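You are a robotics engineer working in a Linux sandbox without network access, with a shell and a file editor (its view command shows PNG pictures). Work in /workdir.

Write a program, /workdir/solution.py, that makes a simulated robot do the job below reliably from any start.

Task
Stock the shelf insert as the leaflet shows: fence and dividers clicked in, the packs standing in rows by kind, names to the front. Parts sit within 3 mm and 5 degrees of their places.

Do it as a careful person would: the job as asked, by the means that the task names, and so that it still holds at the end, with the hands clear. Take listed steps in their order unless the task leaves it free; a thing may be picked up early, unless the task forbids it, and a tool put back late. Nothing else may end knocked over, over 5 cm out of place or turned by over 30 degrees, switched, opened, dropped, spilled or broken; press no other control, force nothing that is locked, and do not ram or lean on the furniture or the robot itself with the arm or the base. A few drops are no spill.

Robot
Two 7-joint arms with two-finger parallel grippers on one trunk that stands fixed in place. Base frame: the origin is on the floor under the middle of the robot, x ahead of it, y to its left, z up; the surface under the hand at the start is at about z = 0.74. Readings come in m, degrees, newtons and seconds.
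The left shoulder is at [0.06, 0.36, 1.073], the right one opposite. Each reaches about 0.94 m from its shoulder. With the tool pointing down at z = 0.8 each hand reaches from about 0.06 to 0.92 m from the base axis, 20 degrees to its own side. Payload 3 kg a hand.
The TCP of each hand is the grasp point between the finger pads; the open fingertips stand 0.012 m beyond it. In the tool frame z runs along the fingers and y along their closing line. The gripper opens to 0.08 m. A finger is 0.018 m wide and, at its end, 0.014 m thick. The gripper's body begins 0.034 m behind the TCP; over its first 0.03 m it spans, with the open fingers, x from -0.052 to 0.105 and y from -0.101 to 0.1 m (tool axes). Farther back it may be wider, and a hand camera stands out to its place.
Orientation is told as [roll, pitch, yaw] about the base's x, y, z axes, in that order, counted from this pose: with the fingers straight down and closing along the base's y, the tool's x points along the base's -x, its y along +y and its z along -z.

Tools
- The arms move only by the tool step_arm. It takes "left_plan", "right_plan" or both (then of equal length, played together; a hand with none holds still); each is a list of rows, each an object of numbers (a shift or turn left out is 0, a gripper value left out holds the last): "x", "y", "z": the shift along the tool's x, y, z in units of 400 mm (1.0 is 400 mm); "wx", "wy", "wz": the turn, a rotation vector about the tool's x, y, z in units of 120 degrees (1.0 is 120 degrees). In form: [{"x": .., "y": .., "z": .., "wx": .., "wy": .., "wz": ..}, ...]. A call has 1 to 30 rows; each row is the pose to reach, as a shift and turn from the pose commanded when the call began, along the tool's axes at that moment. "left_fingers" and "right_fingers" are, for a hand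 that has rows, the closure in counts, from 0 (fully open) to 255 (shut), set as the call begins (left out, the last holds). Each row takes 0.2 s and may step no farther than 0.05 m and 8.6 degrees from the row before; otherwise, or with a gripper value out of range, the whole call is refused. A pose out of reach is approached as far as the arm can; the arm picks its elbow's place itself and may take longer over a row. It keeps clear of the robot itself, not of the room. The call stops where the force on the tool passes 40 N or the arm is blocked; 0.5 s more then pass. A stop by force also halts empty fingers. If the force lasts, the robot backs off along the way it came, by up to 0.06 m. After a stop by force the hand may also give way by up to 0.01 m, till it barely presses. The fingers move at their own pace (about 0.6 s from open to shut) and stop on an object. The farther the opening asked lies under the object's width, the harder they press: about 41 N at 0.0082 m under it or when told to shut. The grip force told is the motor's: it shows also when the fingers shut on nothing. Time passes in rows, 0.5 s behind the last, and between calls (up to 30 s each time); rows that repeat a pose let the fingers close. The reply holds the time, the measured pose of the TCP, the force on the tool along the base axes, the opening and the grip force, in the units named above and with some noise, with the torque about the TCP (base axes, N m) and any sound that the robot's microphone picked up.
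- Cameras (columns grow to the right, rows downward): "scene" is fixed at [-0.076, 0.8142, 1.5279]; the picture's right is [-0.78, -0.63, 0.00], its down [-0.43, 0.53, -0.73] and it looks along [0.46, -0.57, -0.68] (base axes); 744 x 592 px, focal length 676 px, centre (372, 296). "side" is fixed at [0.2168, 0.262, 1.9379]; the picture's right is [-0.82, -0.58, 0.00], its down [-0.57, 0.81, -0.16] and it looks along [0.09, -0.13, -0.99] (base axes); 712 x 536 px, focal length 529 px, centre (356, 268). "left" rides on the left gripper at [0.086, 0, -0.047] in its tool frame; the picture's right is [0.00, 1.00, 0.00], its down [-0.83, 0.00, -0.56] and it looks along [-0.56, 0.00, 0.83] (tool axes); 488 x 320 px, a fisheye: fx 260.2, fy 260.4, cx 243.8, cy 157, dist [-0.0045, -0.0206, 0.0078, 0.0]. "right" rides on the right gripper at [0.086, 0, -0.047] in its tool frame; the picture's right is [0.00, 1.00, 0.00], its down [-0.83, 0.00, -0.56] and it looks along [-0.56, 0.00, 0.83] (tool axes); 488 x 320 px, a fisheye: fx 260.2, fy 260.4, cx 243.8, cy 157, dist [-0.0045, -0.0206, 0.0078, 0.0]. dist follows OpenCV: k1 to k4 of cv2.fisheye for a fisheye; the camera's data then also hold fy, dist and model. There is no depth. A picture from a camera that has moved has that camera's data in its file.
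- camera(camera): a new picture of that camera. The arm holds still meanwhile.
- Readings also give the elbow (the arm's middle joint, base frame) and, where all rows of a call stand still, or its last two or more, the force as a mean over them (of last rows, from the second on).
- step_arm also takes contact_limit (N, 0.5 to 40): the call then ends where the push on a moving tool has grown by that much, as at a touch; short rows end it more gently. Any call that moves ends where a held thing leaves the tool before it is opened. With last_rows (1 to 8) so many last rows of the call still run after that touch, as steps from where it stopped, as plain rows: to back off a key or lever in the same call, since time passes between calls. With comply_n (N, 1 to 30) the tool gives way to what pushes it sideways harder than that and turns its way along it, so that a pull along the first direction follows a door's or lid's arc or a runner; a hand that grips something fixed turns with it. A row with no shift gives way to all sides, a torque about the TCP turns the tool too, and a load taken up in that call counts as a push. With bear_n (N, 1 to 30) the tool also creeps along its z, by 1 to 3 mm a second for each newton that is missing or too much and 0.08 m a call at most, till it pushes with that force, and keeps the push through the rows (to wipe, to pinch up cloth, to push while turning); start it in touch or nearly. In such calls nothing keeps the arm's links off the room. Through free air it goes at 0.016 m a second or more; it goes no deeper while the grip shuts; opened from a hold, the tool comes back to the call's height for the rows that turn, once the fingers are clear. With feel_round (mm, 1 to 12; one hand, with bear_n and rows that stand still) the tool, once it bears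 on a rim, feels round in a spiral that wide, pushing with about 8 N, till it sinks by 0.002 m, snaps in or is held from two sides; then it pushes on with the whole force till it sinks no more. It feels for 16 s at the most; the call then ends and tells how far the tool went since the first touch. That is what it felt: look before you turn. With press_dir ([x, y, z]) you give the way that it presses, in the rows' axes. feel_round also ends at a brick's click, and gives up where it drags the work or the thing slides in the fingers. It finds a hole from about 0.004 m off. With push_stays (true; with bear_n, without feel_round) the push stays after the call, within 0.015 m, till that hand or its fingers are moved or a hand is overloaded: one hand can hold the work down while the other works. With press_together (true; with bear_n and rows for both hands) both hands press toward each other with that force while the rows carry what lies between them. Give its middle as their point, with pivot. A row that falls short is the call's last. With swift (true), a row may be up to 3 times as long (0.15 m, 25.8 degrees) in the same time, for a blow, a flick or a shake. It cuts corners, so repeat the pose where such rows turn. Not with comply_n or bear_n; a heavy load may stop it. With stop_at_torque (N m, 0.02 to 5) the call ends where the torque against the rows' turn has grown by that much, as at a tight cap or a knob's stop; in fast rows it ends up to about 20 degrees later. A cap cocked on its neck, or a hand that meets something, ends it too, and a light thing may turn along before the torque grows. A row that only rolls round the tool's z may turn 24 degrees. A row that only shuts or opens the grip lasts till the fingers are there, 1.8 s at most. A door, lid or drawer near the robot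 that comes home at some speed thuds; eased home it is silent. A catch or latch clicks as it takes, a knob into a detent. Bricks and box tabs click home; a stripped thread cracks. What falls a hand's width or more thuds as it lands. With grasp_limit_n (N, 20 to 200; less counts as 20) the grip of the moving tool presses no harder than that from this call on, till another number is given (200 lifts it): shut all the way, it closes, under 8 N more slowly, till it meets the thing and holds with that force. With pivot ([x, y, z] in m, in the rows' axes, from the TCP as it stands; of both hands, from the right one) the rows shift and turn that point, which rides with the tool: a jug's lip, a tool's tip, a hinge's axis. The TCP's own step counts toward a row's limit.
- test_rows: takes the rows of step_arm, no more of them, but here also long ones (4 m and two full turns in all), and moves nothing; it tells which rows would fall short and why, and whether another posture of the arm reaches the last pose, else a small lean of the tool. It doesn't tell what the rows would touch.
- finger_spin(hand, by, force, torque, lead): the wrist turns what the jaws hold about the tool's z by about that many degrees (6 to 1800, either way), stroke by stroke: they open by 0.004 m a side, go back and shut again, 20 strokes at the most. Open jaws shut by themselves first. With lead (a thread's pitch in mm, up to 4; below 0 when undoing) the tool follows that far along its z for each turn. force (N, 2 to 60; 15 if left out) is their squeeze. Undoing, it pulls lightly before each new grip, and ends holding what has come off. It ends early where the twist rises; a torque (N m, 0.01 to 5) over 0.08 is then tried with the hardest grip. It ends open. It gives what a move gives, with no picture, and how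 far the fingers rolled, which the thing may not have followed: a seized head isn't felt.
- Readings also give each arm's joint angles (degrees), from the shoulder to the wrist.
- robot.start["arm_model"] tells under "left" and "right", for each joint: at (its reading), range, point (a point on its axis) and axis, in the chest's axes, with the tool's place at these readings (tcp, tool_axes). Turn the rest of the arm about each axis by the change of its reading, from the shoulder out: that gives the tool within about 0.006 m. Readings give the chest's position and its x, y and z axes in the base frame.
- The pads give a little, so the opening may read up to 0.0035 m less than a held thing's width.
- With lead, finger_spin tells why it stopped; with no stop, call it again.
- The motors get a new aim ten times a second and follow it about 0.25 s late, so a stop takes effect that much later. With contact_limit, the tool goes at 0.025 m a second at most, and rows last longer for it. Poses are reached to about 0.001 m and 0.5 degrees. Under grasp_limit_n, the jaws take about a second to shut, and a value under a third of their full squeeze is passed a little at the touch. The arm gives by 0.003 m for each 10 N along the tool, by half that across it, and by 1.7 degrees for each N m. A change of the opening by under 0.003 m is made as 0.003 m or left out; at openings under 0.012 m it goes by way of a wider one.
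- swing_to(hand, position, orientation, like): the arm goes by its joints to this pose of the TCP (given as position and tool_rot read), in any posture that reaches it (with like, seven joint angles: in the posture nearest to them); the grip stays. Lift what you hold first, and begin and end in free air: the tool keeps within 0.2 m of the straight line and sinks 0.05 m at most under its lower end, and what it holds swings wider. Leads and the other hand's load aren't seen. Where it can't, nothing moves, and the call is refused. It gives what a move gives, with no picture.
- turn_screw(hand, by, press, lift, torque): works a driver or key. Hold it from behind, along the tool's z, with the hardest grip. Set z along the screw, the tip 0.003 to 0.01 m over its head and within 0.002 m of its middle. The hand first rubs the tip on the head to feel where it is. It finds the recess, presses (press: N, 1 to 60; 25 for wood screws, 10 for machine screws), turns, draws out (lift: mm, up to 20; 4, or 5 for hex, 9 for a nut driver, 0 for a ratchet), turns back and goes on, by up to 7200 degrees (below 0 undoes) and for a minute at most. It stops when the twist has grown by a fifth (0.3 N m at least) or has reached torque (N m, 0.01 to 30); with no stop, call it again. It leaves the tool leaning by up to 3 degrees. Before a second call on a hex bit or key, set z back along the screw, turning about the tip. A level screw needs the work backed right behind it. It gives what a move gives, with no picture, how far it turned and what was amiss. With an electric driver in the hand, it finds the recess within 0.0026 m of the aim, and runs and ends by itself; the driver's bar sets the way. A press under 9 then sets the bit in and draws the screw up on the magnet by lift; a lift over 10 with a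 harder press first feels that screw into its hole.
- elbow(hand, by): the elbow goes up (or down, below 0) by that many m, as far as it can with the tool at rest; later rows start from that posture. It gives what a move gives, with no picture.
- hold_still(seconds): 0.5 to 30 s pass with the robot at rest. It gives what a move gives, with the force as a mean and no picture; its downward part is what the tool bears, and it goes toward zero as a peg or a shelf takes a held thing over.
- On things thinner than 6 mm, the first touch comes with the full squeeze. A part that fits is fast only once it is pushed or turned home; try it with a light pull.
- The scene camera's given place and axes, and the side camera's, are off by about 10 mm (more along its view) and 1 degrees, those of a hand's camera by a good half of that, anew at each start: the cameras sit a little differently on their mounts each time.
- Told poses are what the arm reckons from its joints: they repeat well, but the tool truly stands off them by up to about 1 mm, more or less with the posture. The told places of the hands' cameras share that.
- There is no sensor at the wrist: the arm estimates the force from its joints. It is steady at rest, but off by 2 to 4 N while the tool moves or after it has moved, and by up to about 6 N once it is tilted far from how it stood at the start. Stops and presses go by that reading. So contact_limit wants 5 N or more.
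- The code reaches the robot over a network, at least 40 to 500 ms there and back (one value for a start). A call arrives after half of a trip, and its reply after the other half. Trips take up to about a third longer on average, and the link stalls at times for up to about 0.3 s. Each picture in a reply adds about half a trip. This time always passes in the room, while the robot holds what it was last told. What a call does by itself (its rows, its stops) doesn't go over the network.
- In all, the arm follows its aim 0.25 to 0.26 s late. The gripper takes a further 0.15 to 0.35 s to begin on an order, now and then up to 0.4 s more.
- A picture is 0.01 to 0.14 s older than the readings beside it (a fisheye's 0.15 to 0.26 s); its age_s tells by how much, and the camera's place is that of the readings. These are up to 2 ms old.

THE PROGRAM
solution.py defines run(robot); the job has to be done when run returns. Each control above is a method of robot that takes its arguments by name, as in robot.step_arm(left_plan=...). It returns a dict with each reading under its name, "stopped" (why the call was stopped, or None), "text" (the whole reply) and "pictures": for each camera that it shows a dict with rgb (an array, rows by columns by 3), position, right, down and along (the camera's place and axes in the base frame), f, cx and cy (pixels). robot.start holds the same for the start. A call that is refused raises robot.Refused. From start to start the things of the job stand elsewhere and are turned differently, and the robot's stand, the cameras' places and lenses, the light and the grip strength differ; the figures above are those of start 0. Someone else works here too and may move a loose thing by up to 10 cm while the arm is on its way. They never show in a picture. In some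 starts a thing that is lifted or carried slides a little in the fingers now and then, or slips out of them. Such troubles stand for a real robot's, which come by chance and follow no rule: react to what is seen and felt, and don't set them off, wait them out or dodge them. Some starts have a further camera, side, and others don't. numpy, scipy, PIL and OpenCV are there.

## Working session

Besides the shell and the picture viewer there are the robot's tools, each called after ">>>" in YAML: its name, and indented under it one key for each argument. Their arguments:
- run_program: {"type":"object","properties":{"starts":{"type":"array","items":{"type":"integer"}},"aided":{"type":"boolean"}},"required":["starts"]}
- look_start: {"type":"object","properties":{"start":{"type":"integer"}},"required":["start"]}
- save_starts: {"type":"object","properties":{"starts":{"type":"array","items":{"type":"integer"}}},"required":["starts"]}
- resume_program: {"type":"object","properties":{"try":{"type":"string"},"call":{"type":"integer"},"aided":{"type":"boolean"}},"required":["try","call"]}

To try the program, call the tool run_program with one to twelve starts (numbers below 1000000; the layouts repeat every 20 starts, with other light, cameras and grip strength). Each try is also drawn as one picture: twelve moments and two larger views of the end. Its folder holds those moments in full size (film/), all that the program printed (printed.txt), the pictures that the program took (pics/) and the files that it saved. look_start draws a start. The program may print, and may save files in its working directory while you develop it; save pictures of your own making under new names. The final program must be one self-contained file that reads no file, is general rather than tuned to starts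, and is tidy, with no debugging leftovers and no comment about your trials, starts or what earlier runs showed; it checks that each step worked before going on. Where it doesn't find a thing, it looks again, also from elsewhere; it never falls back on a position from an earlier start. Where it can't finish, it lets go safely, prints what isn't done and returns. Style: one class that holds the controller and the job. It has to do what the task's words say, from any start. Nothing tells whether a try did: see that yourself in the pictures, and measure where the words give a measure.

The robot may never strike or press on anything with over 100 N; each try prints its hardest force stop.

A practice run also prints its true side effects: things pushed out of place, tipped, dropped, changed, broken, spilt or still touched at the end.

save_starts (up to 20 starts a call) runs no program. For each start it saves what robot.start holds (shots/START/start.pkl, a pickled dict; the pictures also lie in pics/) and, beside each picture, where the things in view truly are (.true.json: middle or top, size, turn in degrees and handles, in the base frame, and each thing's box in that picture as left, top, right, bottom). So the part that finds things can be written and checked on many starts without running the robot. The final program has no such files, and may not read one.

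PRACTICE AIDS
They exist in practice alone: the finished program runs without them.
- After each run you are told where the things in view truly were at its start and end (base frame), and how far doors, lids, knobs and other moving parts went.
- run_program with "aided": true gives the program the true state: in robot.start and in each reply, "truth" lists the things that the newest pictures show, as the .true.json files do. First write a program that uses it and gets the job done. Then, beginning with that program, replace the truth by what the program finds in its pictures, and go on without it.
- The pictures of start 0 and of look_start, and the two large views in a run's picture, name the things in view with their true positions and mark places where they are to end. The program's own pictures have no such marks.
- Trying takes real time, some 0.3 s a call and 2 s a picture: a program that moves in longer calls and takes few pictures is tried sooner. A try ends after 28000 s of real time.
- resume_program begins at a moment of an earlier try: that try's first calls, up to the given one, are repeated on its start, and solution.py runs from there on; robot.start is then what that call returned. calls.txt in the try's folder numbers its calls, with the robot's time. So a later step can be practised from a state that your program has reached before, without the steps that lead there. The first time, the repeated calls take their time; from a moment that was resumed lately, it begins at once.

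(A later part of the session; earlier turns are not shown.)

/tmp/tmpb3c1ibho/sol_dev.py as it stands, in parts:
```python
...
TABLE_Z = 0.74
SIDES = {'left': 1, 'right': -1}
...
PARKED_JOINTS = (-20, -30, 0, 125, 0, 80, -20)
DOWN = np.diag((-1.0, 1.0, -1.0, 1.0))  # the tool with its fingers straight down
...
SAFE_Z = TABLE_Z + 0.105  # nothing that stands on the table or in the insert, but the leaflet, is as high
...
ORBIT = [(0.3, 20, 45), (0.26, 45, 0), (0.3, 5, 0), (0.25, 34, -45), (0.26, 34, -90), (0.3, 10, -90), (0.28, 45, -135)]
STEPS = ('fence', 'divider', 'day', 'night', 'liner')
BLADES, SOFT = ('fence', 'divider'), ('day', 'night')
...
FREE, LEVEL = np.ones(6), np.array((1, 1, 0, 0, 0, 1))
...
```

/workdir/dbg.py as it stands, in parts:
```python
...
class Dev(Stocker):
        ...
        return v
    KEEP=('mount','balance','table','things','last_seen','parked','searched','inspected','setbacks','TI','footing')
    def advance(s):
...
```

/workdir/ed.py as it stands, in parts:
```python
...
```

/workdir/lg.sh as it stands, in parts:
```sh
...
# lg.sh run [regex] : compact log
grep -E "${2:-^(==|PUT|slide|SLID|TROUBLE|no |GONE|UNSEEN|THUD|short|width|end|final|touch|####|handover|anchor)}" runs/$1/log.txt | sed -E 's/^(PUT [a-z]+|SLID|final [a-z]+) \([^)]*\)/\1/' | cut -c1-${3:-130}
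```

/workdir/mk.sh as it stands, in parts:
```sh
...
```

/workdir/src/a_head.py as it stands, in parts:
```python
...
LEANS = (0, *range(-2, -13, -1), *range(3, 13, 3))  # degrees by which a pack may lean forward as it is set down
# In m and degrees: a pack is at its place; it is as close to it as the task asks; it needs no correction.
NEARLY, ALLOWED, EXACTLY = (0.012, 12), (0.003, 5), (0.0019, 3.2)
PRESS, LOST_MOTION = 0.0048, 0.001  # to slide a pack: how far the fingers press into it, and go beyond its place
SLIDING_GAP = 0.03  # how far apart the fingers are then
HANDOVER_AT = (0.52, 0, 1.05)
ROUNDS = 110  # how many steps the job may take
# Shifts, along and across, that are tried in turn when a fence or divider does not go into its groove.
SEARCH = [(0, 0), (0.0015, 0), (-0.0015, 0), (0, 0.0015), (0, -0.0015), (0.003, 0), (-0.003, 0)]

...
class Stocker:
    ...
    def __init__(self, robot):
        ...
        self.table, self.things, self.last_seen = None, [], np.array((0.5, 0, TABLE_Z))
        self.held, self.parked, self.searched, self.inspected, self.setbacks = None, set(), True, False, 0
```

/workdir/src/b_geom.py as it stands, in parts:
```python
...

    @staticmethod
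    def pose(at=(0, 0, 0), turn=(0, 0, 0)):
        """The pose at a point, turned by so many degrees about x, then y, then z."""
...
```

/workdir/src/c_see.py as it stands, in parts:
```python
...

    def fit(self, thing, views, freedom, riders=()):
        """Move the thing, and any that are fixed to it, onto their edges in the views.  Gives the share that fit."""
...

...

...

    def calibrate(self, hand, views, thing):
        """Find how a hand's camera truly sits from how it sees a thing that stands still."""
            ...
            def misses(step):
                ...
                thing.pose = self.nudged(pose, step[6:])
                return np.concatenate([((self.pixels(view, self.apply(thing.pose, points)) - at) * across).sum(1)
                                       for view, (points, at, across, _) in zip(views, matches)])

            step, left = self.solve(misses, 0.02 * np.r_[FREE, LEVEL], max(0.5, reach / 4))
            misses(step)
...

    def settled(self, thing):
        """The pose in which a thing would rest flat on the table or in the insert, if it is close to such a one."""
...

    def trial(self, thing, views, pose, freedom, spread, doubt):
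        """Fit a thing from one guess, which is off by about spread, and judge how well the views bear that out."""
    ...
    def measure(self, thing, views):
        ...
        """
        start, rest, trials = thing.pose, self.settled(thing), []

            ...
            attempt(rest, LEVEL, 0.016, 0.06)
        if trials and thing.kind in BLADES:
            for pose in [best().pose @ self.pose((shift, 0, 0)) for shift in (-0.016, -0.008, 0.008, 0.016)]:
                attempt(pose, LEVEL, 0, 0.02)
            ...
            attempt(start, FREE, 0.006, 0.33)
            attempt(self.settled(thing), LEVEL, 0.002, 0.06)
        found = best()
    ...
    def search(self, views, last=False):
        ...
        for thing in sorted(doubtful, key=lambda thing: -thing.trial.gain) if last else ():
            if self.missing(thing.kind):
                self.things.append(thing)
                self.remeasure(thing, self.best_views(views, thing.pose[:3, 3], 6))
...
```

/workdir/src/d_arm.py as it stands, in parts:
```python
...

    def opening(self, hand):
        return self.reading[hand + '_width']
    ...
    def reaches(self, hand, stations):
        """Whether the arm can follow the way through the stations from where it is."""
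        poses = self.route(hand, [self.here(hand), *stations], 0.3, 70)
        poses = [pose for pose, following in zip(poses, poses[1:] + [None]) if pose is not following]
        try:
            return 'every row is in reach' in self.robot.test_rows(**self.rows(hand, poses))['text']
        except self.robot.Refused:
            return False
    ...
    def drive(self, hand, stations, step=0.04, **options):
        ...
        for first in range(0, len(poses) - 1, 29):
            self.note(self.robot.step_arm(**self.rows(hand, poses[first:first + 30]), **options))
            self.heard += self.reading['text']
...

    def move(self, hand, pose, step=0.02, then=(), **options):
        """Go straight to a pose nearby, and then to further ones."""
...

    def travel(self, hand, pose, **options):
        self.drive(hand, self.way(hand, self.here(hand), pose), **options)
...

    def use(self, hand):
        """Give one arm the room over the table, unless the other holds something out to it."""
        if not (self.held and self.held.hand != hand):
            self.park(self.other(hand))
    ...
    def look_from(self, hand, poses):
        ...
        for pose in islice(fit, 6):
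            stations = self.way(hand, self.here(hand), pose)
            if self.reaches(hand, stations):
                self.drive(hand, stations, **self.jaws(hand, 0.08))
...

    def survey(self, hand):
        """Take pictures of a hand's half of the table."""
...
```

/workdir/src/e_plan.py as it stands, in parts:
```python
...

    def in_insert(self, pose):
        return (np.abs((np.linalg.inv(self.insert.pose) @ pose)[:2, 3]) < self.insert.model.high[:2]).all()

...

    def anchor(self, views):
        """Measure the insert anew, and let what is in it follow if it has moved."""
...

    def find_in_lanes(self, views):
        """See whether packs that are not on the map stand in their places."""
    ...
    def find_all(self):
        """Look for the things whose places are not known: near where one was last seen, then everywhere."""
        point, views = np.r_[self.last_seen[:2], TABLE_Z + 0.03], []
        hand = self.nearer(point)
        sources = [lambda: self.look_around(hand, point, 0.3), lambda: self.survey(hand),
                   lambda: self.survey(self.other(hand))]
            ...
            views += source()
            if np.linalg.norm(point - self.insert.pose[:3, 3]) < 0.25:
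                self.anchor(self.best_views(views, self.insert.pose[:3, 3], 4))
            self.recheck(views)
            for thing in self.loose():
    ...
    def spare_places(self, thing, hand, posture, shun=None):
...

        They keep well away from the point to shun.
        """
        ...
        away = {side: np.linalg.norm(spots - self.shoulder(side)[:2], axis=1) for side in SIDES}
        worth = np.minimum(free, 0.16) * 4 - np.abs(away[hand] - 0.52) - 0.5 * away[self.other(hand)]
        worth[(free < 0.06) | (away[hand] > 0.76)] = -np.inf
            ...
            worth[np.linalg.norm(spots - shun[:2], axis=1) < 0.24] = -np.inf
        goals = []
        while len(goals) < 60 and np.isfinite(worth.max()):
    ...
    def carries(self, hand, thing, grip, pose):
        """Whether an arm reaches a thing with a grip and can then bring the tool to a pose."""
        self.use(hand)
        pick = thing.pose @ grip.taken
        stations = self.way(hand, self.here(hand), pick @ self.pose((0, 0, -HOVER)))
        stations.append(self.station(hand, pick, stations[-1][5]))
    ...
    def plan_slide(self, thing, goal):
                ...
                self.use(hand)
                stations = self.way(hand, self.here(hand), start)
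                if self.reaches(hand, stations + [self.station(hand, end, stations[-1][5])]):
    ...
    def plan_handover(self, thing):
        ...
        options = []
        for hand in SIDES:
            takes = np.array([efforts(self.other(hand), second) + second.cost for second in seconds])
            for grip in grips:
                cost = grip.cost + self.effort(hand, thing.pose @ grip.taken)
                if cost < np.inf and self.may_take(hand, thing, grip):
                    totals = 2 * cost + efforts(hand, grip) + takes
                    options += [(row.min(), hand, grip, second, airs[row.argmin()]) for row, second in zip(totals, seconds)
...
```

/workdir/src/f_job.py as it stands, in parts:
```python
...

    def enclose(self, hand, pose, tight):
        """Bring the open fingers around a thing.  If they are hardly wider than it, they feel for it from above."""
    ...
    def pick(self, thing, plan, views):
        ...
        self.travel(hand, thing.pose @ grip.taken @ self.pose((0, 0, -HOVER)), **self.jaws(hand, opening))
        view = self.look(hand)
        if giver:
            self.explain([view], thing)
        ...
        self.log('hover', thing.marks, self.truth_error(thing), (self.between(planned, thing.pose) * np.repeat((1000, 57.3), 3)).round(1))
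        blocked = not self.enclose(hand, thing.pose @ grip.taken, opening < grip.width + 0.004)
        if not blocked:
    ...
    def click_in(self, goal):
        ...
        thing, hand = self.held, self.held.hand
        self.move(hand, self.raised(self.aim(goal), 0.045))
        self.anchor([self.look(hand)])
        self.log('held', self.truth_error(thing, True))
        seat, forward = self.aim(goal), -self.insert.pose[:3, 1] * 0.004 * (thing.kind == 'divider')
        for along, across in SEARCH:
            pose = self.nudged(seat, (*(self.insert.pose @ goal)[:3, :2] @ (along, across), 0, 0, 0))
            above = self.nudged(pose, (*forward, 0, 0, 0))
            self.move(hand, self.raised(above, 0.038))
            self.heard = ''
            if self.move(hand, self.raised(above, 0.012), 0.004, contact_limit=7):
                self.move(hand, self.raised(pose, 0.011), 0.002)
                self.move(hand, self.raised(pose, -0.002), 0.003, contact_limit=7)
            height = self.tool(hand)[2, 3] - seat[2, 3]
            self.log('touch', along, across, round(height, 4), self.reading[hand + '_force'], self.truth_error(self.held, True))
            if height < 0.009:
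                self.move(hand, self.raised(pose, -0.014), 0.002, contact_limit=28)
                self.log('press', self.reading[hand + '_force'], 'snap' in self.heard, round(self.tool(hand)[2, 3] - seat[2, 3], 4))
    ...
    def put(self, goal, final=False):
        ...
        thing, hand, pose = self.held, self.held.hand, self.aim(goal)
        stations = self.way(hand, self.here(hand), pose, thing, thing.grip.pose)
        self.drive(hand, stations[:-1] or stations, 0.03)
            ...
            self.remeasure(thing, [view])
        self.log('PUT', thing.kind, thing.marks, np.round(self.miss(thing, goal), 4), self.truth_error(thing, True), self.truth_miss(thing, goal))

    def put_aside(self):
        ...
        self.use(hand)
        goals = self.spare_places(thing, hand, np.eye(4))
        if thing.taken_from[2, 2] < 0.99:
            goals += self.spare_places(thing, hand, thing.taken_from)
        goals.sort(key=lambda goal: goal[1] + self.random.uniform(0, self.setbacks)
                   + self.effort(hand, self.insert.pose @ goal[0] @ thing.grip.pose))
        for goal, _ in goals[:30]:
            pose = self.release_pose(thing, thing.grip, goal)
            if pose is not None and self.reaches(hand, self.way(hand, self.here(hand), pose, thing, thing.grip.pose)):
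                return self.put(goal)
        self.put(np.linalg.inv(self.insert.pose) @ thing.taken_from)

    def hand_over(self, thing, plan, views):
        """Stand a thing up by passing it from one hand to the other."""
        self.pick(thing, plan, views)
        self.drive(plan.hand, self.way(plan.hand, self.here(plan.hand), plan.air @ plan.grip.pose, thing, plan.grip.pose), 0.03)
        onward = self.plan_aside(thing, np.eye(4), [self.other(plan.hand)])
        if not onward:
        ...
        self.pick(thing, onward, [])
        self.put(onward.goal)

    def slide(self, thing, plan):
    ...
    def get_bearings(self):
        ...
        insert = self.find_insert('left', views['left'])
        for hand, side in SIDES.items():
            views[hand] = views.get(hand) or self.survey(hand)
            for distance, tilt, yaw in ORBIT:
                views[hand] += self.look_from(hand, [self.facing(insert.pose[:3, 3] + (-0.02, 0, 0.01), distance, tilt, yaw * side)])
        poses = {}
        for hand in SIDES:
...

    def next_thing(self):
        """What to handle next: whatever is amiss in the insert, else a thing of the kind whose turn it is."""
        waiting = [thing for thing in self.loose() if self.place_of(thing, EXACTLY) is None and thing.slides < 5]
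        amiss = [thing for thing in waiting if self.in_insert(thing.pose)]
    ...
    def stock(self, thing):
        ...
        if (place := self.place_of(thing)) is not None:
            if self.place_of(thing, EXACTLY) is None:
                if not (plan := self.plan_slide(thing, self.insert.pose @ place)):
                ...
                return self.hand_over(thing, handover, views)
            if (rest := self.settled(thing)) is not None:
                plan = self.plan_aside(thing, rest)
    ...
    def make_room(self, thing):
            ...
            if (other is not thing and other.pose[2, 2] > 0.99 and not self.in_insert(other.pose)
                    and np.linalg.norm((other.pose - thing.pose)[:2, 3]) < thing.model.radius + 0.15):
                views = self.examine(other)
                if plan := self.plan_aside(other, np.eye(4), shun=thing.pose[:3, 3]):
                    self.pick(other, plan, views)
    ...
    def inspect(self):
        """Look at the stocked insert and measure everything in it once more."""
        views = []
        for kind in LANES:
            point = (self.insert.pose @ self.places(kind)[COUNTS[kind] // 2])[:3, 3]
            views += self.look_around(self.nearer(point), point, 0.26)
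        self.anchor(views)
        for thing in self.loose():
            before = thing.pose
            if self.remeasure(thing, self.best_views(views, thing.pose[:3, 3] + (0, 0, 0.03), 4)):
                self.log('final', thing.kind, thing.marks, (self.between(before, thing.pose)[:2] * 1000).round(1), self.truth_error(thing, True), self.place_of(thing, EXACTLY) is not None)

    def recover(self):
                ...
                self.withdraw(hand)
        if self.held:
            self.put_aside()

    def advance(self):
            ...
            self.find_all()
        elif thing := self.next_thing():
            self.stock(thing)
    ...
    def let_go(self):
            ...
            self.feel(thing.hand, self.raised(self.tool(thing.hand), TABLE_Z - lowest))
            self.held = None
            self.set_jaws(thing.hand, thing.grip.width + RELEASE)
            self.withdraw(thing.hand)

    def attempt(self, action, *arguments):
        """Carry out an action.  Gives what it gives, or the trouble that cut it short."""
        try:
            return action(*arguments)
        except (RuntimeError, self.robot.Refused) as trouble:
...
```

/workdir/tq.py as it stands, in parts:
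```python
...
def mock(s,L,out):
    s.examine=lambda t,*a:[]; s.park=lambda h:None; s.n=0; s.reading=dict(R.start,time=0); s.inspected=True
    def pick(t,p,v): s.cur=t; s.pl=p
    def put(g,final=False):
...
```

```bash
cd /workdir && cp -r src src_018 && cat > e1.py <<'E'
from ed import *
# ---- head
sub(A,"SEARCH = [(0, 0), (0.0015, 0), (-0.0015, 0), (0, 0.0015), (0, -0.0015), (0.003, 0), (-0.003, 0)]",
      "SEARCH = [(0, 0), (-0.0016, 0), (0.0016, 0), (-0.0032, 0), (0.0032, 0), (0, 0.0016), (0, -0.0016)]")
cut(A,"# In m and degrees: a pack is at","PRESS, LOST","""# In m and degrees: a pack is at its place; it is as close to it as the task asks; it needs no correction.
NEARLY, ALLOWED, EXACTLY = (0.012, 12), (0.003, 5), (0.0015, 2.8)
""")
sub(A,"HANDOVER_AT","LYING = 97  # degrees by which a fence or divider has rolled when it lies on its side\nHANDOVER_AT")
sub(A,"        self.held, self.parked, self.searched, self.inspected, self.setbacks = None, set(), True, False, 0",
      "        self.held, self.parked, self.setbacks = None, set(), 0\n        self.searched, self.anchored, self.inspected = True, True, False")
# ---- see
cut(C,"    def fit(self","    def calibrate",'''    def fit(self, thing, views, freedom):
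        """Move the thing onto its edges in the views.  Gives the share of them that fit."""
        for reach in 4, 2.5, 2:
            matches = [self.match_edges(thing, view, reach) for view in views]
            if sum(len(match[0]) for match in matches) < 15:
                return 0
            step, left = self.solve(lambda step: self.edge_misses(self.nudged(thing.pose, step), views, matches),
                                    freedom * np.repeat((0.02, 0.3), 3), max(0.5, reach / 4))
            thing.pose = self.nudged(thing.pose, step)
        return (np.abs(left) < 1.5).sum() / sum(match[3] for match in matches)

''')
sub(C,"    @staticmethod\n    def solve(",'''    def edge_misses(self, pose, views, matches):
        """By how many pixels the edges of a thing at a pose miss their matches in the views."""
        return np.concatenate([((self.pixels(view, self.apply(pose, points)) - at) * across).sum(1)
                               for view, (points, at, across, _) in zip(views, matches)])

    @staticmethod
    def solve(''')
cut(C,"                return np.concatenate([((self.pixels(view, self.apply(thing.pose, points)) - at)","            step, left = self.solve(misses, 0.02",
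"                return self.edge_misses(thing.pose, views, matches)\n\n")
cut(C,"    def settled(","    def trial",'''    def settled(self, thing, pose, slack=0.012):
        """The pose near a given one in which a thing would rest flat on the table or in the insert, or None."""
        soles = thing.model.soles @ pose[:3, :3].T
        sole = soles[soles[:, 2].argmin()]
        if thing.kind not in STEPS or sole[2] > -0.97:
            return None if thing.kind in STEPS else pose
        pose = self.nudged(pose, (0, 0, 0, *Rotation.align_vectors([(0, 0, -1)], [sole])[0].as_rotvec()))
        floors = [0] if not self.in_insert(pose) else [FLOOR] if thing.kind in LANES else [GROOVE, FLOOR]
        gap = min((self.apply(pose, thing.model.corners)[:, 2].min() - TABLE_Z - floor for floor in floors), key=abs)
        return self.raised(pose, -gap) if abs(gap) < slack else None

''')
sub(C,"start, rest, trials = thing.pose, self.settled(thing), []","start, rest, trials = thing.pose, self.settled(thing, thing.pose), []")
sub(C,"        if trials and thing.kind in BLADES:\n","""        if thing.kind in BLADES and (start[2, 2] < 0.999 or not any(trial.sure for trial in trials)):
            heading = np.degrees(np.arctan2(start[1, 0], start[0, 0]))
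            for roll in 0, LYING, -LYING:
                attempt(self.settled(thing, self.pose(start[:3, 3], (roll, 0, heading)), 0.03), LEVEL, 0.007, 0.03)
        if trials and thing.kind in BLADES:
""")
sub(C,"attempt(self.settled(thing), LEVEL, 0.002, 0.06)","attempt(self.settled(thing, thing.pose), LEVEL, 0.002, 0.06)")
sub(C,"            if self.missing(thing.kind):\n                self.things.append(thing)","            if self.missing(thing.kind) and thing.trial.seen:\n                self.things.append(thing)")
# ---- arms
cut(D,"        poses = self.route(hand, [self.here(hand), *stations], 0.3, 70)","        try:\n            return 'every",
'''        for step in 0.04, 0.06, 0.09, 0.14, 0.3:
            poses = self.route(hand, [self.here(hand), *stations], step, step * 200)
            poses = [pose for pose, following in zip(poses, poses[1:] + [None]) if pose is not following]
            if len(poses) <= 30:
                break
''')
cut(D,"            self.note(self.robot.step_arm(**self.rows(hand, poses[first","    def move(",'''            part = poses[first:first + 30]
            self.note(self.robot.step_arm(**self.rows(hand, part), **options))
            self.heard += self.reading['text']
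            self.check_grip()
            if self.reading['stopped'] and 'contact_limit' in options:
                return False
            if self.reading['stopped']:
                raise RuntimeError(f'the {hand} arm was stopped: {self.reading["stopped"]}')
            if 'out of reach' in self.reading['text'] and np.abs(self.between(self.tool(hand), part[-1])[:3]).max() > 0.003:
                raise RuntimeError(f'the {hand} arm fell short')
        return True

''')
sub(D,"""            self.held = None
            self.forget(thing)
""","""            self.held = None
            self.forget(thing)
            self.log('SLIP', thing.kind, thing.pose[:3, 3].round(3), 'from', thing.taken_from[:3, 3].round(3))
""")
cut(D,"    def travel(","    def use(",'''    def load(self, hand):
        return self.held if self.held and self.held.hand == hand else None

    def way_to(self, hand, pose):
        """The way from where a hand is, with what it holds, to a pose."""
        load = self.load(hand)
        return self.way(hand, self.here(hand), pose, load, load and load.grip.pose)

    def travel(self, hand, pose, **options):
        self.drive(hand, self.way_to(hand, pose), **options)

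    def park(self, hand):
        """Take an arm out of the way, into its usual posture; by its joints if it cannot get there otherwise."""
        if hand in self.parked:
            return
        pose = self.pose((0.38, 0.5 * SIDES[hand], 1.2)) @ DOWN
        self.attempt(self.travel, hand, pose, **{} if self.load(hand) else self.jaws(hand, 0.08))
        if self.tool(hand)[2, 3] < SAFE_Z + 0.12:
            self.move(hand, self.raised(self.tool(hand), SAFE_Z + 0.13 - self.tool(hand)[2, 3]))
        if np.abs(np.subtract(self.reading[hand + '_joint angles'], PARKED_JOINTS)).max() > 25:
            self.attempt(lambda: self.note(self.robot.swing_to(
                hand=hand, position=pose[:3, 3].tolist(), orientation=[0, 0, 0], like=list(PARKED_JOINTS))))
        self.parked.add(hand)

''')
sub(D,"        if not (self.held and self.held.hand != hand):","        if not self.load(self.other(hand)):")
sub(D,"            stations = self.way(hand, self.here(hand), pose)\n","            stations = self.way_to(hand, pose)\n")
sub(D,"    def survey(self, hand):",'''    def orbit(self, hand, insert):
        """Take pictures of the insert from all sides."""
        point = insert.pose[:3, 3] + (-0.02, 0, 0.01)
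        return [view for distance, tilt, yaw in ORBIT
                for view in self.look_from(hand, [self.facing(point, distance, tilt, yaw * SIDES[hand])])]

    def survey(self, hand):''')
# ---- map
cut(E,"    def anchor(self","    def find_in_lanes",'''    def watch_insert(self, view):
        """Note if a view shows that the insert has moved.  Tells whether it has stayed."""
        insert, before = self.insert, self.insert.pose
        share = self.fit(insert, [view], LEVEL)
        shift, insert.pose = np.linalg.norm(self.between(before, insert.pose)[:3]), before
        self.log('watch', round(share, 2), round(shift * 1000, 1))
        self.anchored &= share > 0.3 and shift < 0.004
        return self.anchored

    def anchor(self):
        """Measure the insert anew from all sides, and let what is in it follow if it has moved.  Gives the views."""
        insert, before, found = self.insert, self.insert.pose, []
        views = [view for hand in SIDES for view in self.orbit(hand, insert)]
        contents = [(thing, np.linalg.inv(before) @ thing.pose) for thing in self.but(insert) if self.in_insert(thing.pose)]

        def settle(pose):
            insert.pose = pose
            for thing, seat in contents:
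                thing.pose = pose @ seat

        for spread in 0, 0.006, 0.012, 0.025, 0.05, 0.05:
            if spread:
                self.explain(views, insert)
            settle(self.evolve(insert.model, before[None], views, LEVEL * np.repeat((spread, 3 * spread), 3)) if spread else before)
            found.append((self.fit(insert, views, LEVEL), insert.pose))
            if found[-1][0] > 0.75:
                break
        share, pose = max(found, key=lambda pair: pair[0])
        settle(pose if share > 0.45 else before)
        self.log('anchor', len(views), len(found), round(share, 2), (self.between(before, pose)[[0, 1, 5]] * (1000, 1000, 57.3)).round(2), self.truth_error(insert))
        if share <= 0.45:
            raise RuntimeError('the insert was not found')
        self.anchored = True
        return views

''')
cut(E,"        point, views = np.r_[self.last_seen","        sources =",'''        point = np.r_[self.last_seen[:2], TABLE_Z + 0.03]
        near_insert = self.clearance(point[None] + (0, 0, 0.01), [self.insert])[0] < 0.039
        hand, views = self.nearer(point), self.anchor() if near_insert else []
''')
sub(E,"        near_insert = self.clearance(point[None] + (0, 0, 0.01), [self.insert])[0] < 0.039\n        hand, views = self.nearer(point), self.anchor() if near_insert else []",
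      "        hand, views = self.nearer(point), self.anchor() if self.in_insert(self.pose(point), 0.03) else []")
sub(E,"""            if np.linalg.norm(point - self.insert.pose[:3, 3]) < 0.25:
                self.anchor(self.best_views(views, self.insert.pose[:3, 3], 4))
""","")
sub(E,"    def in_insert(self, pose):","    def in_insert(self, pose, margin=0):")
sub(E,"< self.insert.model.high[:2]).all()","< self.insert.model.high[:2] + margin).all()")
cut(E,"        worth = np.minimum(free","        goals = []",'''        rim = np.minimum(spots - self.table[0], self.table[1] - spots).min(1)
        worth = (4 * np.minimum(free, 0.15) + 3 * np.minimum(rim, 0.22)
                 - np.abs(away[hand] - 0.52) - 0.5 * away[self.other(hand)] - 0.6)
        worth[(free < 0.06) | (away[hand] > 0.76)] = -np.inf
        if shun:
            worth[np.linalg.norm(spots - shun.pose[:2, 3], axis=1) < shun.model.radius + NEIGHBOURHOOD + 0.02] = -np.inf
''')
sub(E,"They keep well away from the point to shun.","They keep away from other things, from the table's rim and, above all, from the thing to shun.")
sub(A,"LYING = ","NEIGHBOURHOOD = 0.15  # how far around a thing others may be in the hand's way\nLYING = ")
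sub(E,"self.way(hand, self.here(hand), pick @","self.way_to(hand, pick @")
sub(E,"self.way(hand, self.here(hand), start)","self.way_to(hand, start)")
# ---- job
cut(F,"    def enclose(","    def pick(",'''    def enclose(self, hand, pose, grip):
        """Bring the open fingers around a thing.  If they are hardly wider than it, they feel for it from above."""
        tight = grip.openings[hand] < grip.width + 0.004
        for shift in (0, 0.0008, -0.0008, 0.0016, -0.0016, 0.0024, -0.0024) if tight else (0,):
            aim = pose @ self.pose((0, shift, 0))
            self.move(hand, self.raised(aim, 0.034) if tight else aim @ self.pose((0, 0, -0.036)))
            if self.feel(hand, aim) < (max(0.003, grip.depth - 0.012) if tight else 0.003):
                grip.pose = grip.pose @ self.pose((0, 0, (np.linalg.inv(aim) @ self.tool(hand))[2, 3] * tight))
                return True
            self.log('short', shift, self.between(self.tool(hand), pose)[:3].round(4), self.reading[hand + '_force'], self.reading[hand + '_moment'])
        return False

''')
sub(F,"thing.pose @ grip.taken, opening < grip.width + 0.004)","thing.pose @ grip.taken, grip)")
cut(F,"        self.move(hand, self.raised(self.aim(goal), 0.045))","            height = self.tool(hand)[2, 3] - seat",'''        seat, forward = self.aim(goal), -self.insert.pose[:3, 1] * 0.004 * (thing.kind == 'divider')
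        self.move(hand, self.raised(seat, 0.055))
        if not self.watch_insert(self.look(hand)):
            raise RuntimeError('the insert has moved')
        self.anchored = False
        for along, across in SEARCH:
            pose = self.nudged(seat, (*(self.insert.pose @ goal)[:3, :2] @ (along, across), 0, 0, 0))
            above, self.heard = self.nudged(pose, (*forward, 0, 0, 0)), ''
            self.move(hand, self.raised(self.tool(hand), seat[2, 3] + 0.05 - self.tool(hand)[2, 3]), then=[self.raised(above, 0.05)])
            if self.move(hand, self.raised(above, 0.021), 0.004, contact_limit=7):
                self.move(hand, self.raised(pose, 0.02), 0.002)
                self.move(hand, self.raised(pose, -0.002), 0.003, contact_limit=7)
''')
sub(F,"            if height < 0.009:","            if height < 0.0085 + (thing.kind == 'divider' or along == across == 0) * 0.009:")
sub(F,"            if height < 0.0085 + (thing.kind == 'divider' or along == across == 0) * 0.009:","            if height < 0.018:")
sub(F,"stations = self.way(hand, self.here(hand), pose, thing, thing.grip.pose)","stations = self.way_to(hand, pose)")
cut(F,"        view = self.look(hand)\n        if thing.clicked:","        self.log('PUT'",'''        if not thing.clicked:
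            view = self.look(hand)
            self.remeasure(thing, [view])
            if final:
                self.watch_insert(view)
''')
cut(F,"        self.use(hand)\n        goals = self.spare_places(thing, hand, np.eye(4))","    def hand_over",'''        goals = self.spare_places(thing, hand, np.eye(4))
        if thing.taken_from[2, 2] < 0.99:
            goals += self.spare_places(thing, hand, thing.taken_from)
        goals.sort(key=lambda goal: goal[1] + self.random.uniform(0, self.setbacks)
                   + self.effort(hand, self.insert.pose @ goal[0] @ thing.grip.pose))
        for _ in range(2):
            self.use(hand)
            clear = ((goal, pose) for goal, _ in goals if (pose := self.release_pose(thing, thing.grip, goal)) is not None)
            for goal, pose in islice(clear, 30):
                if self.reaches(hand, self.way_to(hand, pose)):
                    return self.put(goal)
            self.park(hand)
        self.use(hand)
        self.put(np.linalg.inv(self.insert.pose) @ thing.taken_from)

''')
sub(F,"self.way(plan.hand, self.here(plan.hand), plan.air @ plan.grip.pose, thing, plan.grip.pose)","self.way_to(plan.hand, plan.air @ plan.grip.pose)")
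sub(F,"        self.put(onward.goal)\n","        self.put_aside()\n")
cut(F,"        for hand, side in SIDES.items():\n            views[hand] = views.get","        poses = {}",'''        for hand in SIDES:
            views[hand] = (views.get(hand) or self.survey(hand)) + self.orbit(hand, insert)
''')
sub(F,"    def next_thing(self):",'''    def in_place(self, thing):
        """Whether a thing needs no more correction; the more it has had, the less is asked."""
        return self.place_of(thing, np.multiply(EXACTLY, 1 + 0.12 * thing.slides)) is not None or thing.slides > 5

    def next_thing(self):''')
sub(F,"if self.place_of(thing, EXACTLY) is None and thing.slides < 5]","if not self.in_place(thing)]")
sub(F,"            if self.place_of(thing, EXACTLY) is None:","            if not self.in_place(thing):")
sub(F,"self.settled(thing))","self.settled(thing, thing.pose))")
sub(F,"thing.model.radius + 0.15)","thing.model.radius + NEIGHBOURHOOD)")
sub(F,"shun=thing.pose[:3, 3]","shun=thing")
sub(F,"        views = []\n        for kind in LANES:","        self.anchor()\n        views = []\n        for kind in LANES:")
sub(F,"        self.anchor(views)\n","")
sub(F,"self.place_of(thing, EXACTLY) is not None)","self.in_place(thing))")
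cut(F,"        for hand in SIDES:\n            if hand not in self.parked and","        if self.held:\n            self.put_aside()",'''        for hand in SIDES:
            if hand not in self.parked and not self.load(hand):
                if self.tool(hand)[2, 3] < SAFE_Z + 0.03 or self.held:
                    self.attempt(self.withdraw, hand)
                self.park(hand)
''')
sub(F,"        elif thing := self.next_thing():","        elif not self.anchored:\n            self.anchor()\n        elif thing := self.next_thing():")
sub(F,"    def attempt(self, action, *arguments):","    def attempt(self, action, *arguments, **options):")
sub(F,"return action(*arguments)","return action(*arguments, **options)")
sub('dbg.py',"'setbacks','TI'","'setbacks','anchored','TI'")
sub('lg.sh','handover|anchor','handover|anchor|SLIP')
E
PYTHONPATH=. python e1.py && ./mk.sh && python tq.py 3 2>&1 | tail -5; cat tq.py | head -40
```

```text
3
  2
from tp import *
np.set_printoptions(precision=2,suppress=True)
def mock(s,L,out):
    s.examine=lambda t,*a:[]; s.park=lambda h:None; s.n=0; s.reading=dict(R.start,time=0); s.inspected=True
    def pick(t,p,v): s.cur=t; s.pl=p
    def put(g,final=False):
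        t=s.cur
        if not final: out.append(f'aside {t.kind} {t.pose[:2,3]}>{(s.insert.pose@g)[:2,3]} up={g[2,2]:.0f}')
        t.pose=s.insert.pose@g; t.clicked=final and t.kind in M.BLADES
    def slide(t,p): out.append(f'drag {t.kind} {s.between(p.start,p.end)[[0,1,5]]*100}'); t.pose=p.end@np.linalg.inv(p.start)@t.pose; t.slides+=1
    def ho(t,p,v):
        out.append('handover '+t.kind+' '+str(L[-1][1:6])); h=s.other(p.hand)
        t.pose=s.insert.pose@s.spare_places(t,h,np.eye(4))[0][0]
    s.pick,s.put,s.slide,s.hand_over=pick,put,slide,ho
def play(s,L,n=30):
    out=[]; mock(s,L,out); t0=time.time()
    for k in range(n):
        try:
            if not (t:=s.next_thing()): break
            s.stock(t); s.setbacks=0
        except RuntimeError as e:
            out.append(str(e)); s.setbacks+=1
            if s.setbacks>2: break
    return out+[round(time.time()-t0)]
if __name__=='__main__':
  for n in map(int,sys.argv[1:]):
    L=[]; s=world(n,L)
    print(n,*play(s,L),sep='\n  ')
```

```bash
cd /workdir && cat > e2.py <<'E'
from ed import *
cut(D,"        self.attempt(self.travel, hand, pose","        self.parked.add(hand)",'''        rises = [[self.station(hand, self.lifted(hand, height), self.here(hand)[5])] for height in (1.12, 1.05, 0.98)
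                 if height > self.tool(hand)[2, 3]]
        if stations := next((way for way in (self.way_to(hand, pose), *rises) if self.reaches(hand, way)), None):
            self.drive(hand, stations, **{} if self.load(hand) else self.jaws(hand, 0.08))
        odd = np.abs(np.subtract(self.reading[hand + '_joint angles'], PARKED_JOINTS)).max() > 25
        if odd and self.tool(hand)[2, 3] > SAFE_Z + 0.05:
            try:
                self.note(self.robot.swing_to(hand=hand, position=pose[:3, 3].tolist(), orientation=[0, 0, 0],
                                              like=list(PARKED_JOINTS)))
            except self.robot.Refused:
                print(f'The {hand} arm keeps its posture.')
            self.check_grip()
''')
sub(D,"    def opening(self, hand):",'''    def lifted(self, hand, height):
        """The tool's pose, brought straight to a height."""
        return self.raised(self.tool(hand), height - self.tool(hand)[2, 3])

    def opening(self, hand):''')
sub(F,"self.raised(self.tool(hand), seat[2, 3] + 0.05 - self.tool(hand)[2, 3])","self.lifted(hand, seat[2, 3] + 0.05)")
sub(F,"goals += self.spare_places(thing, hand, thing.taken_from)","goals += [(goal, cost + 4) for goal, cost in self.spare_places(thing, hand, thing.taken_from)]")
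E
PYTHONPATH=. python e2.py && ./mk.sh && python tq.py 8 0 2>&1 | tail -12
```

```text
8
  3
0
  aside day [0.38 0.35]>[ 0.71 -0.39] up=1
  handover divider ('left', np.float64(5.53), 0, 0.006, 0.0053)
  16
```

>>> run_program:
  starts: [108,110,111,113,102,105]
  aided: true

```text
start 108: the program ran to its end; ended at 1494 s after 969 calls; force stops 1, the hardest at 40 N; side effects: none; picture: runs/020_start108/film.png
truly, at the start (base frame, m): small day pack middle [0.336, 0.282, 0.779], turned 6.0 degrees; slim liner carton middle [0.534, 0.542, 0.774], turned -173.0 degrees; small night pack middle [0.364, 0.38, 0.779], turned -158.0 degrees; small day pack middle [0.511, 0.307, 0.779], turned -151.0 degrees; slim liner carton middle [0.5, 0.427, 0.774], turned 21.0 degrees; small day pack middle [0.64, 0.413, 0.779], turned -23.0 degrees; small night pack middle [0.332, -0.299, 0.779], turned 8.0 degrees; small day pack middle [0.473, -0.275, 0.779], turned 179.0 degrees; slim liner carton middle [0.273, -0.413, 0.774], turned 91.0 degrees; small day pack middle [0.477, -0.396, 0.779], turned -179.0 degrees; small night pack middle [0.372, -0.466, 0.779], turned 175.0 degrees; slim liner carton middle [0.729, -0.4, 0.774], turned -47.0 degrees; front fence middle [0.616, -0.086, 0.758], turned -93.0 degrees; lane divider middle [0.458, 0.214, 0.766], turned -86.0 degrees; lane divider middle [0.475, -0.213, 0.766], turned -84.0 degrees; shelf insert leaflet middle [0.779, 0.1, 0.873], turned -82.0 degrees
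truly, at the end (base frame, m): small day pack middle [0.368, 0.115, 0.793], turned -90.0 degrees; slim liner carton middle [0.476, -0.115, 0.788], turned -91.0 degrees; small night pack middle [0.449, 0.0, 0.793], turned -90.0 degrees; small day pack middle [0.409, 0.113, 0.793], turned -90.0 degrees; slim liner carton middle [0.423, -0.114, 0.788], turned -90.0 degrees; small day pack middle [0.45, 0.113, 0.793], turned -90.0 degrees; small night pack middle [0.382, -0.001, 0.793], turned -90.0 degrees; small day pack middle [0.492, 0.114, 0.793], turned -89.0 degrees; slim liner carton middle [0.527, -0.115, 0.788], turned -90.0 degrees; small day pack middle [0.533, 0.112, 0.793], turned -90.0 degrees; small night pack middle [0.517, 0.001, 0.793], turned -90.0 degrees; slim liner carton middle [0.374, -0.114, 0.788], turned -90.0 degrees; front fence middle [0.343, 0.0, 0.766], turned -90.0 degrees; lane divider middle [0.453, 0.057, 0.774], turned -90.0 degrees; lane divider middle [0.453, -0.057, 0.774], turned -90.0 degrees

start 110: the program ran to its end; ended at 1579 s after 831 calls; force stops 1, the hardest at 40 N; side effects: none; picture: runs/020_start110/film.png
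truly, at the start (base frame, m): small day pack middle [0.353, 0.321, 0.779], turned -12.0 degrees; slim liner carton middle [0.492, 0.33, 0.774], turned 0.0 degrees; small night pack middle [0.322, 0.418, 0.779], turned 163.0 degrees; small day pack middle [0.482, 0.399, 0.779], turned 168.0 degrees; slim liner carton middle [0.335, 0.528, 0.774], turned 178.0 degrees; small day pack middle [0.637, 0.397, 0.779], turned -1.0 degrees; small night pack middle [0.358, -0.235, 0.779], turned -1.0 degrees; small day pack middle [0.574, -0.219, 0.779], turned -155.0 degrees; slim liner carton middle [0.291, -0.474, 0.774], turned 88.0 degrees; small day pack middle [0.532, -0.312, 0.779], turned -26.0 degrees; small night pack middle [0.405, -0.405, 0.779], turned -16.0 degrees; slim liner carton middle [0.527, -0.46, 0.774], turned 161.0 degrees; front fence middle [0.616, 0.092, 0.758], turned -82.0 degrees; lane divider middle [0.413, 0.26, 0.766], turned -95.0 degrees; lane divider middle [0.432, -0.155, 0.766], turned -88.0 degrees; shelf insert middle [0.435, 0.05, 0.761], turned -90.0 degrees
truly, at the end (base frame, m): small day pack middle [0.367, 0.165, 0.793], turned -89.0 degrees; slim liner carton middle [0.373, -0.064, 0.788], turned -90.0 degrees; small night pack middle [0.448, 0.05, 0.793], turned -90.0 degrees; small day pack middle [0.409, 0.163, 0.793], turned -90.0 degrees; slim liner carton middle [0.474, -0.064, 0.788], turned -90.0 degrees; small day pack middle [0.45, 0.163, 0.793], turned -89.0 degrees; small night pack middle [0.383, 0.049, 0.793], turned -90.0 degrees; small day pack middle [0.49, 0.165, 0.793], turned -89.0 degrees; slim liner carton middle [0.423, -0.063, 0.788], turned -91.0 degrees; small day pack middle [0.532, 0.165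, 0.793], turned -91.0 degrees; small night pack middle [0.517, 0.048, 0.793], turned -89.0 degrees; slim liner carton middle [0.528, -0.064, 0.788], turned -90.0 degrees; front fence middle [0.343, 0.05, 0.766], turned -90.0 degrees; lane divider middle [0.453, 0.107, 0.774], turned -90.0 degrees; lane divider middle [0.453, -0.007, 0.774], turned 90.0 degrees

start 111: the program ran to its end; ended at 4582 s after 2933 calls; force stops 0; side effects: none; picture: runs/020_start111/film.png
truly, at the start (base frame, m): small day pack middle [0.381, 0.305, 0.779], turned -2.0 degrees; slim liner carton middle [0.654, 0.253, 0.774], turned -83.0 degrees; small night pack middle [0.408, 0.392, 0.779], turned 169.0 degrees; small day pack middle [0.549, 0.356, 0.779], turned 178.0 degrees; slim liner carton middle [0.505, 0.554, 0.774], turned -19.0 degrees; small day pack middle [0.654, 0.455, 0.779], turned -23.0 degrees; small night pack middle [0.376, -0.298, 0.779], turned 1.0 degrees; small day pack middle [0.536, -0.284, 0.779], turned 161.0 degrees; slim liner carton middle [0.503, -0.366, 0.774], turned -179.0 degrees; small day pack middle [0.692, -0.375, 0.779], turned 5.0 degrees; small night pack middle [0.454, -0.495, 0.779], turned -143.0 degrees; slim liner carton middle [0.792, -0.246, 0.774], turned -22.0 degrees; front fence middle [0.659, -0.001, 0.758], turned -93.0 degrees; lane divider middle [0.453, 0.212, 0.766], turned -82.0 degrees; lane divider middle [0.492, -0.213, 0.766], turned -97.0 degrees; shelf insert middle [0.484, 0.0, 0.761], turned -90.0 degrees
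truly, at the end (base frame, m): small day pack middle [0.418, 0.113, 0.793], turned -90.0 degrees; slim liner carton middle [0.473, -0.115, 0.788], turned -90.0 degrees; small night pack middle [0.432, -0.001, 0.793], turned -90.0 degrees; small day pack middle [0.459, 0.114, 0.793], turned -89.0 degrees; slim liner carton middle [0.526, -0.114, 0.788], turned -89.0 degrees; small day pack middle [0.498, 0.114, 0.793], turned -88.0 degrees; small night pack middle [0.567, 0.0, 0.793], turned -90.0 degrees; small day pack middle [0.541, 0.114, 0.793], turned -89.0 degrees; slim liner carton middle [0.423, -0.114, 0.788], turned -90.0 degrees; small day pack middle [0.582, 0.113, 0.793], turned -90.0 degrees; small night pack middle [0.499, -0.001, 0.793], turned -89.0 degrees; slim liner carton middle [0.577, -0.114, 0.788], turned -90.0 degrees; front fence middle [0.393, -0.001, 0.766], turned -90.0 degrees; lane divider middle [0.503, 0.056, 0.774], turned -90.0 degrees; lane divider middle [0.503, -0.058, 0.774], turned -90.0 degrees

start 113: the program ran to its end; ended at 1925 s after 1192 calls; force stops 0; side effects: none; picture: runs/020_start113/film.png
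truly, at the start (base frame, m): small day pack middle [0.386, 0.224, 0.779], turned -3.0 degrees; slim liner carton middle [0.321, -0.012, 0.774], turned -90.0 degrees; small night pack middle [0.397, 0.307, 0.779], turned 6.0 degrees; small day pack middle [0.566, 0.328, 0.779], turned 175.0 degrees; slim liner carton middle [0.386, 0.415, 0.774], turned 91.0 degrees; small day pack middle [0.689, 0.292, 0.779], turned 11.0 degrees; small night pack middle [0.395, -0.326, 0.779], turned 1.0 degrees; small day pack middle [0.546, -0.347, 0.779], turned -177.0 degrees; slim liner carton middle [0.485, -0.432, 0.774], turned -156.0 degrees; small day pack middle [0.621, -0.436, 0.779], turned -13.0 degrees; small night pack middle [0.416, -0.546, 0.779], turned -158.0 degrees; slim liner carton middle [0.637, -0.58, 0.774], turned -82.0 degrees; front fence middle [0.661, -0.091, 0.758], turned -86.0 degrees; lane divider middle [0.488, 0.173, 0.766], turned -87.0 degrees; lane divider middle [0.51, -0.269, 0.766], turned -88.0 degrees; shelf insert leaflet middle [0.826, 0.001, 0.873], turned -96.0 degrees
truly, at the end (base frame, m): small day pack middle [0.419, 0.063, 0.793], turned -89.0 degrees; slim liner carton middle [0.423, -0.163, 0.788], turned -90.0 degrees; small night pack middle [0.499, -0.05, 0.793], turned -89.0 degrees; small day pack middle [0.583, 0.063, 0.793], turned -89.0 degrees; slim liner carton middle [0.526, -0.163, 0.788], turned -91.0 degrees; small day pack middle [0.459, 0.064, 0.793], turned -89.0 degrees; small night pack middle [0.432, -0.05, 0.793], turned -90.0 degrees; small day pack middle [0.5, 0.064, 0.793], turned -89.0 degrees; slim liner carton middle [0.474, -0.163, 0.788], turned -90.0 degrees; small day pack middle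 [0.541, 0.063, 0.793], turned -90.0 degrees; small night pack middle [0.567, -0.051, 0.793], turned -89.0 degrees; slim liner carton middle [0.576, -0.164, 0.788], turned -90.0 degrees; front fence middle [0.393, -0.05, 0.766], turned -90.0 degrees; lane divider middle [0.503, 0.007, 0.774], turned 90.0 degrees; lane divider middle [0.503, -0.107, 0.774], turned -90.0 degrees

start 102: the program ran to its end; ended at 1494 s after 859 calls; force stops 0; side effects: none; picture: runs/020_start102/film.png
truly, at the start (base frame, m): small day pack middle [0.324, 0.226, 0.779], turned 2.0 degrees; slim liner carton middle [0.62, 0.296, 0.774], turned -6.0 degrees; small night pack middle [0.34, 0.365, 0.779], turned -174.0 degrees; small day pack middle [0.577, 0.376, 0.779], turned -174.0 degrees; slim liner carton middle [0.313, 0.456, 0.774], turned -15.0 degrees; small day pack middle [0.488, 0.47, 0.779], turned -25.0 degrees; small night pack middle [0.312, -0.301, 0.779], turned 0.0 degrees; small day pack middle [0.459, -0.289, 0.779], turned 5.0 degrees; slim liner carton middle [0.336, -0.565, 0.774], turned 9.0 degrees; small day pack middle [0.542, -0.367, 0.779], turned 22.0 degrees; small night pack middle [0.391, -0.401, 0.779], turned -81.0 degrees; slim liner carton middle [0.491, -0.473, 0.774], turned 80.0 degrees; front fence middle [0.6, -0.019, 0.758], turned -89.0 degrees; lane divider middle [0.49, 0.229, 0.766], turned -95.0 degrees; lane divider middle [0.449, -0.209, 0.766], turned -92.0 degrees; shelf insert leaflet middle [0.771, -0.039, 0.873], turned -95.0 degrees
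truly, at the end (base frame, m): small day pack middle [0.367, 0.115, 0.793], turned -90.0 degrees; slim liner carton middle [0.424, -0.113, 0.788], turned -90.0 degrees; small night pack middle [0.451, 0.0, 0.793], turned -90.0 degrees; small day pack middle [0.41, 0.114, 0.793], turned -89.0 degrees; slim liner carton middle [0.476, -0.115, 0.788], turned -90.0 degrees; small day pack middle [0.45, 0.114, 0.793], turned -89.0 degrees; small night pack middle [0.382, 0.0, 0.793], turned -89.0 degrees; small day pack middle [0.49, 0.114, 0.793], turned -89.0 degrees; slim liner carton middle [0.374, -0.113, 0.788], turned -90.0 degrees; small day pack middle [0.532, 0.115, 0.793], turned -90.0 degrees; small night pack middle [0.519, 0.0, 0.793], turned -89.0 degrees; slim liner carton middle [0.528, -0.114, 0.788], turned -90.0 degrees; front fence middle [0.343, 0.0, 0.766], turned -90.0 degrees; lane divider middle [0.453, 0.057, 0.774], turned -90.0 degrees; lane divider middle [0.453, -0.057, 0.774], turned -90.0 degrees

start 105: the program ran to its end; ended at 1370 s after 873 calls; force stops 0; side effects: none; picture: runs/020_start105/film.png
truly, at the start (base frame, m): small day pack middle [0.394, 0.328, 0.779], turned 13.0 degrees; slim liner carton middle [0.647, 0.318, 0.774], turned -103.0 degrees; small night pack middle [0.359, 0.408, 0.779], turned -172.0 degrees; small day pack middle [0.507, 0.408, 0.779], turned -174.0 degrees; slim liner carton middle [0.321, 0.555, 0.774], turned 82.0 degrees; small day pack middle [0.433, 0.503, 0.779], turned 171.0 degrees; small night pack middle [0.37, -0.289, 0.779], turned -31.0 degrees; small day pack middle [0.501, -0.245, 0.779], turned -156.0 degrees; slim liner carton middle [0.619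, -0.5, 0.774], turned 17.0 degrees; small day pack middle [0.59, -0.33, 0.779], turned 0.0 degrees; small night pack middle [0.385, -0.389, 0.779], turned -176.0 degrees; slim liner carton middle [0.685, -0.196, 0.774], turned -24.0 degrees; front fence middle [0.623, 0.056, 0.758], turned -94.0 degrees; lane divider middle [0.414, 0.259, 0.766], turned -94.0 degrees; lane divider middle [0.362, -0.154, 0.766], turned -94.0 degrees; shelf insert leaflet middle [0.81, 0.128, 0.873], turned -92.0 degrees
truly, at the end (base frame, m): small day pack middle [0.369, 0.163, 0.793], turned -89.0 degrees; slim liner carton middle [0.425, -0.064, 0.788], turned -91.0 degrees; small night pack middle [0.451, 0.049, 0.793], turned -90.0 degrees; small day pack middle [0.408, 0.163, 0.793], turned -89.0 degrees; slim liner carton middle [0.528, -0.065, 0.788], turned -90.0 degrees; small day pack middle [0.45, 0.163, 0.793], turned -89.0 degrees; small night pack middle [0.382, 0.051, 0.793], turned -91.0 degrees; small day pack middle [0.492, 0.163, 0.793], turned -89.0 degrees; slim liner carton middle [0.474, -0.064, 0.788], turned -90.0 degrees; small day pack middle [0.532, 0.164, 0.793], turned -89.0 degrees; small night pack middle [0.517, 0.051, 0.793], turned -90.0 degrees; slim liner carton middle [0.372, -0.064, 0.788], turned -90.0 degrees; front fence middle [0.343, 0.05, 0.766], turned -90.0 degrees; lane divider middle [0.453, 0.107, 0.774], turned -90.0 degrees; lane divider middle [0.453, -0.007, 0.774], turned -90.0 degrees
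```

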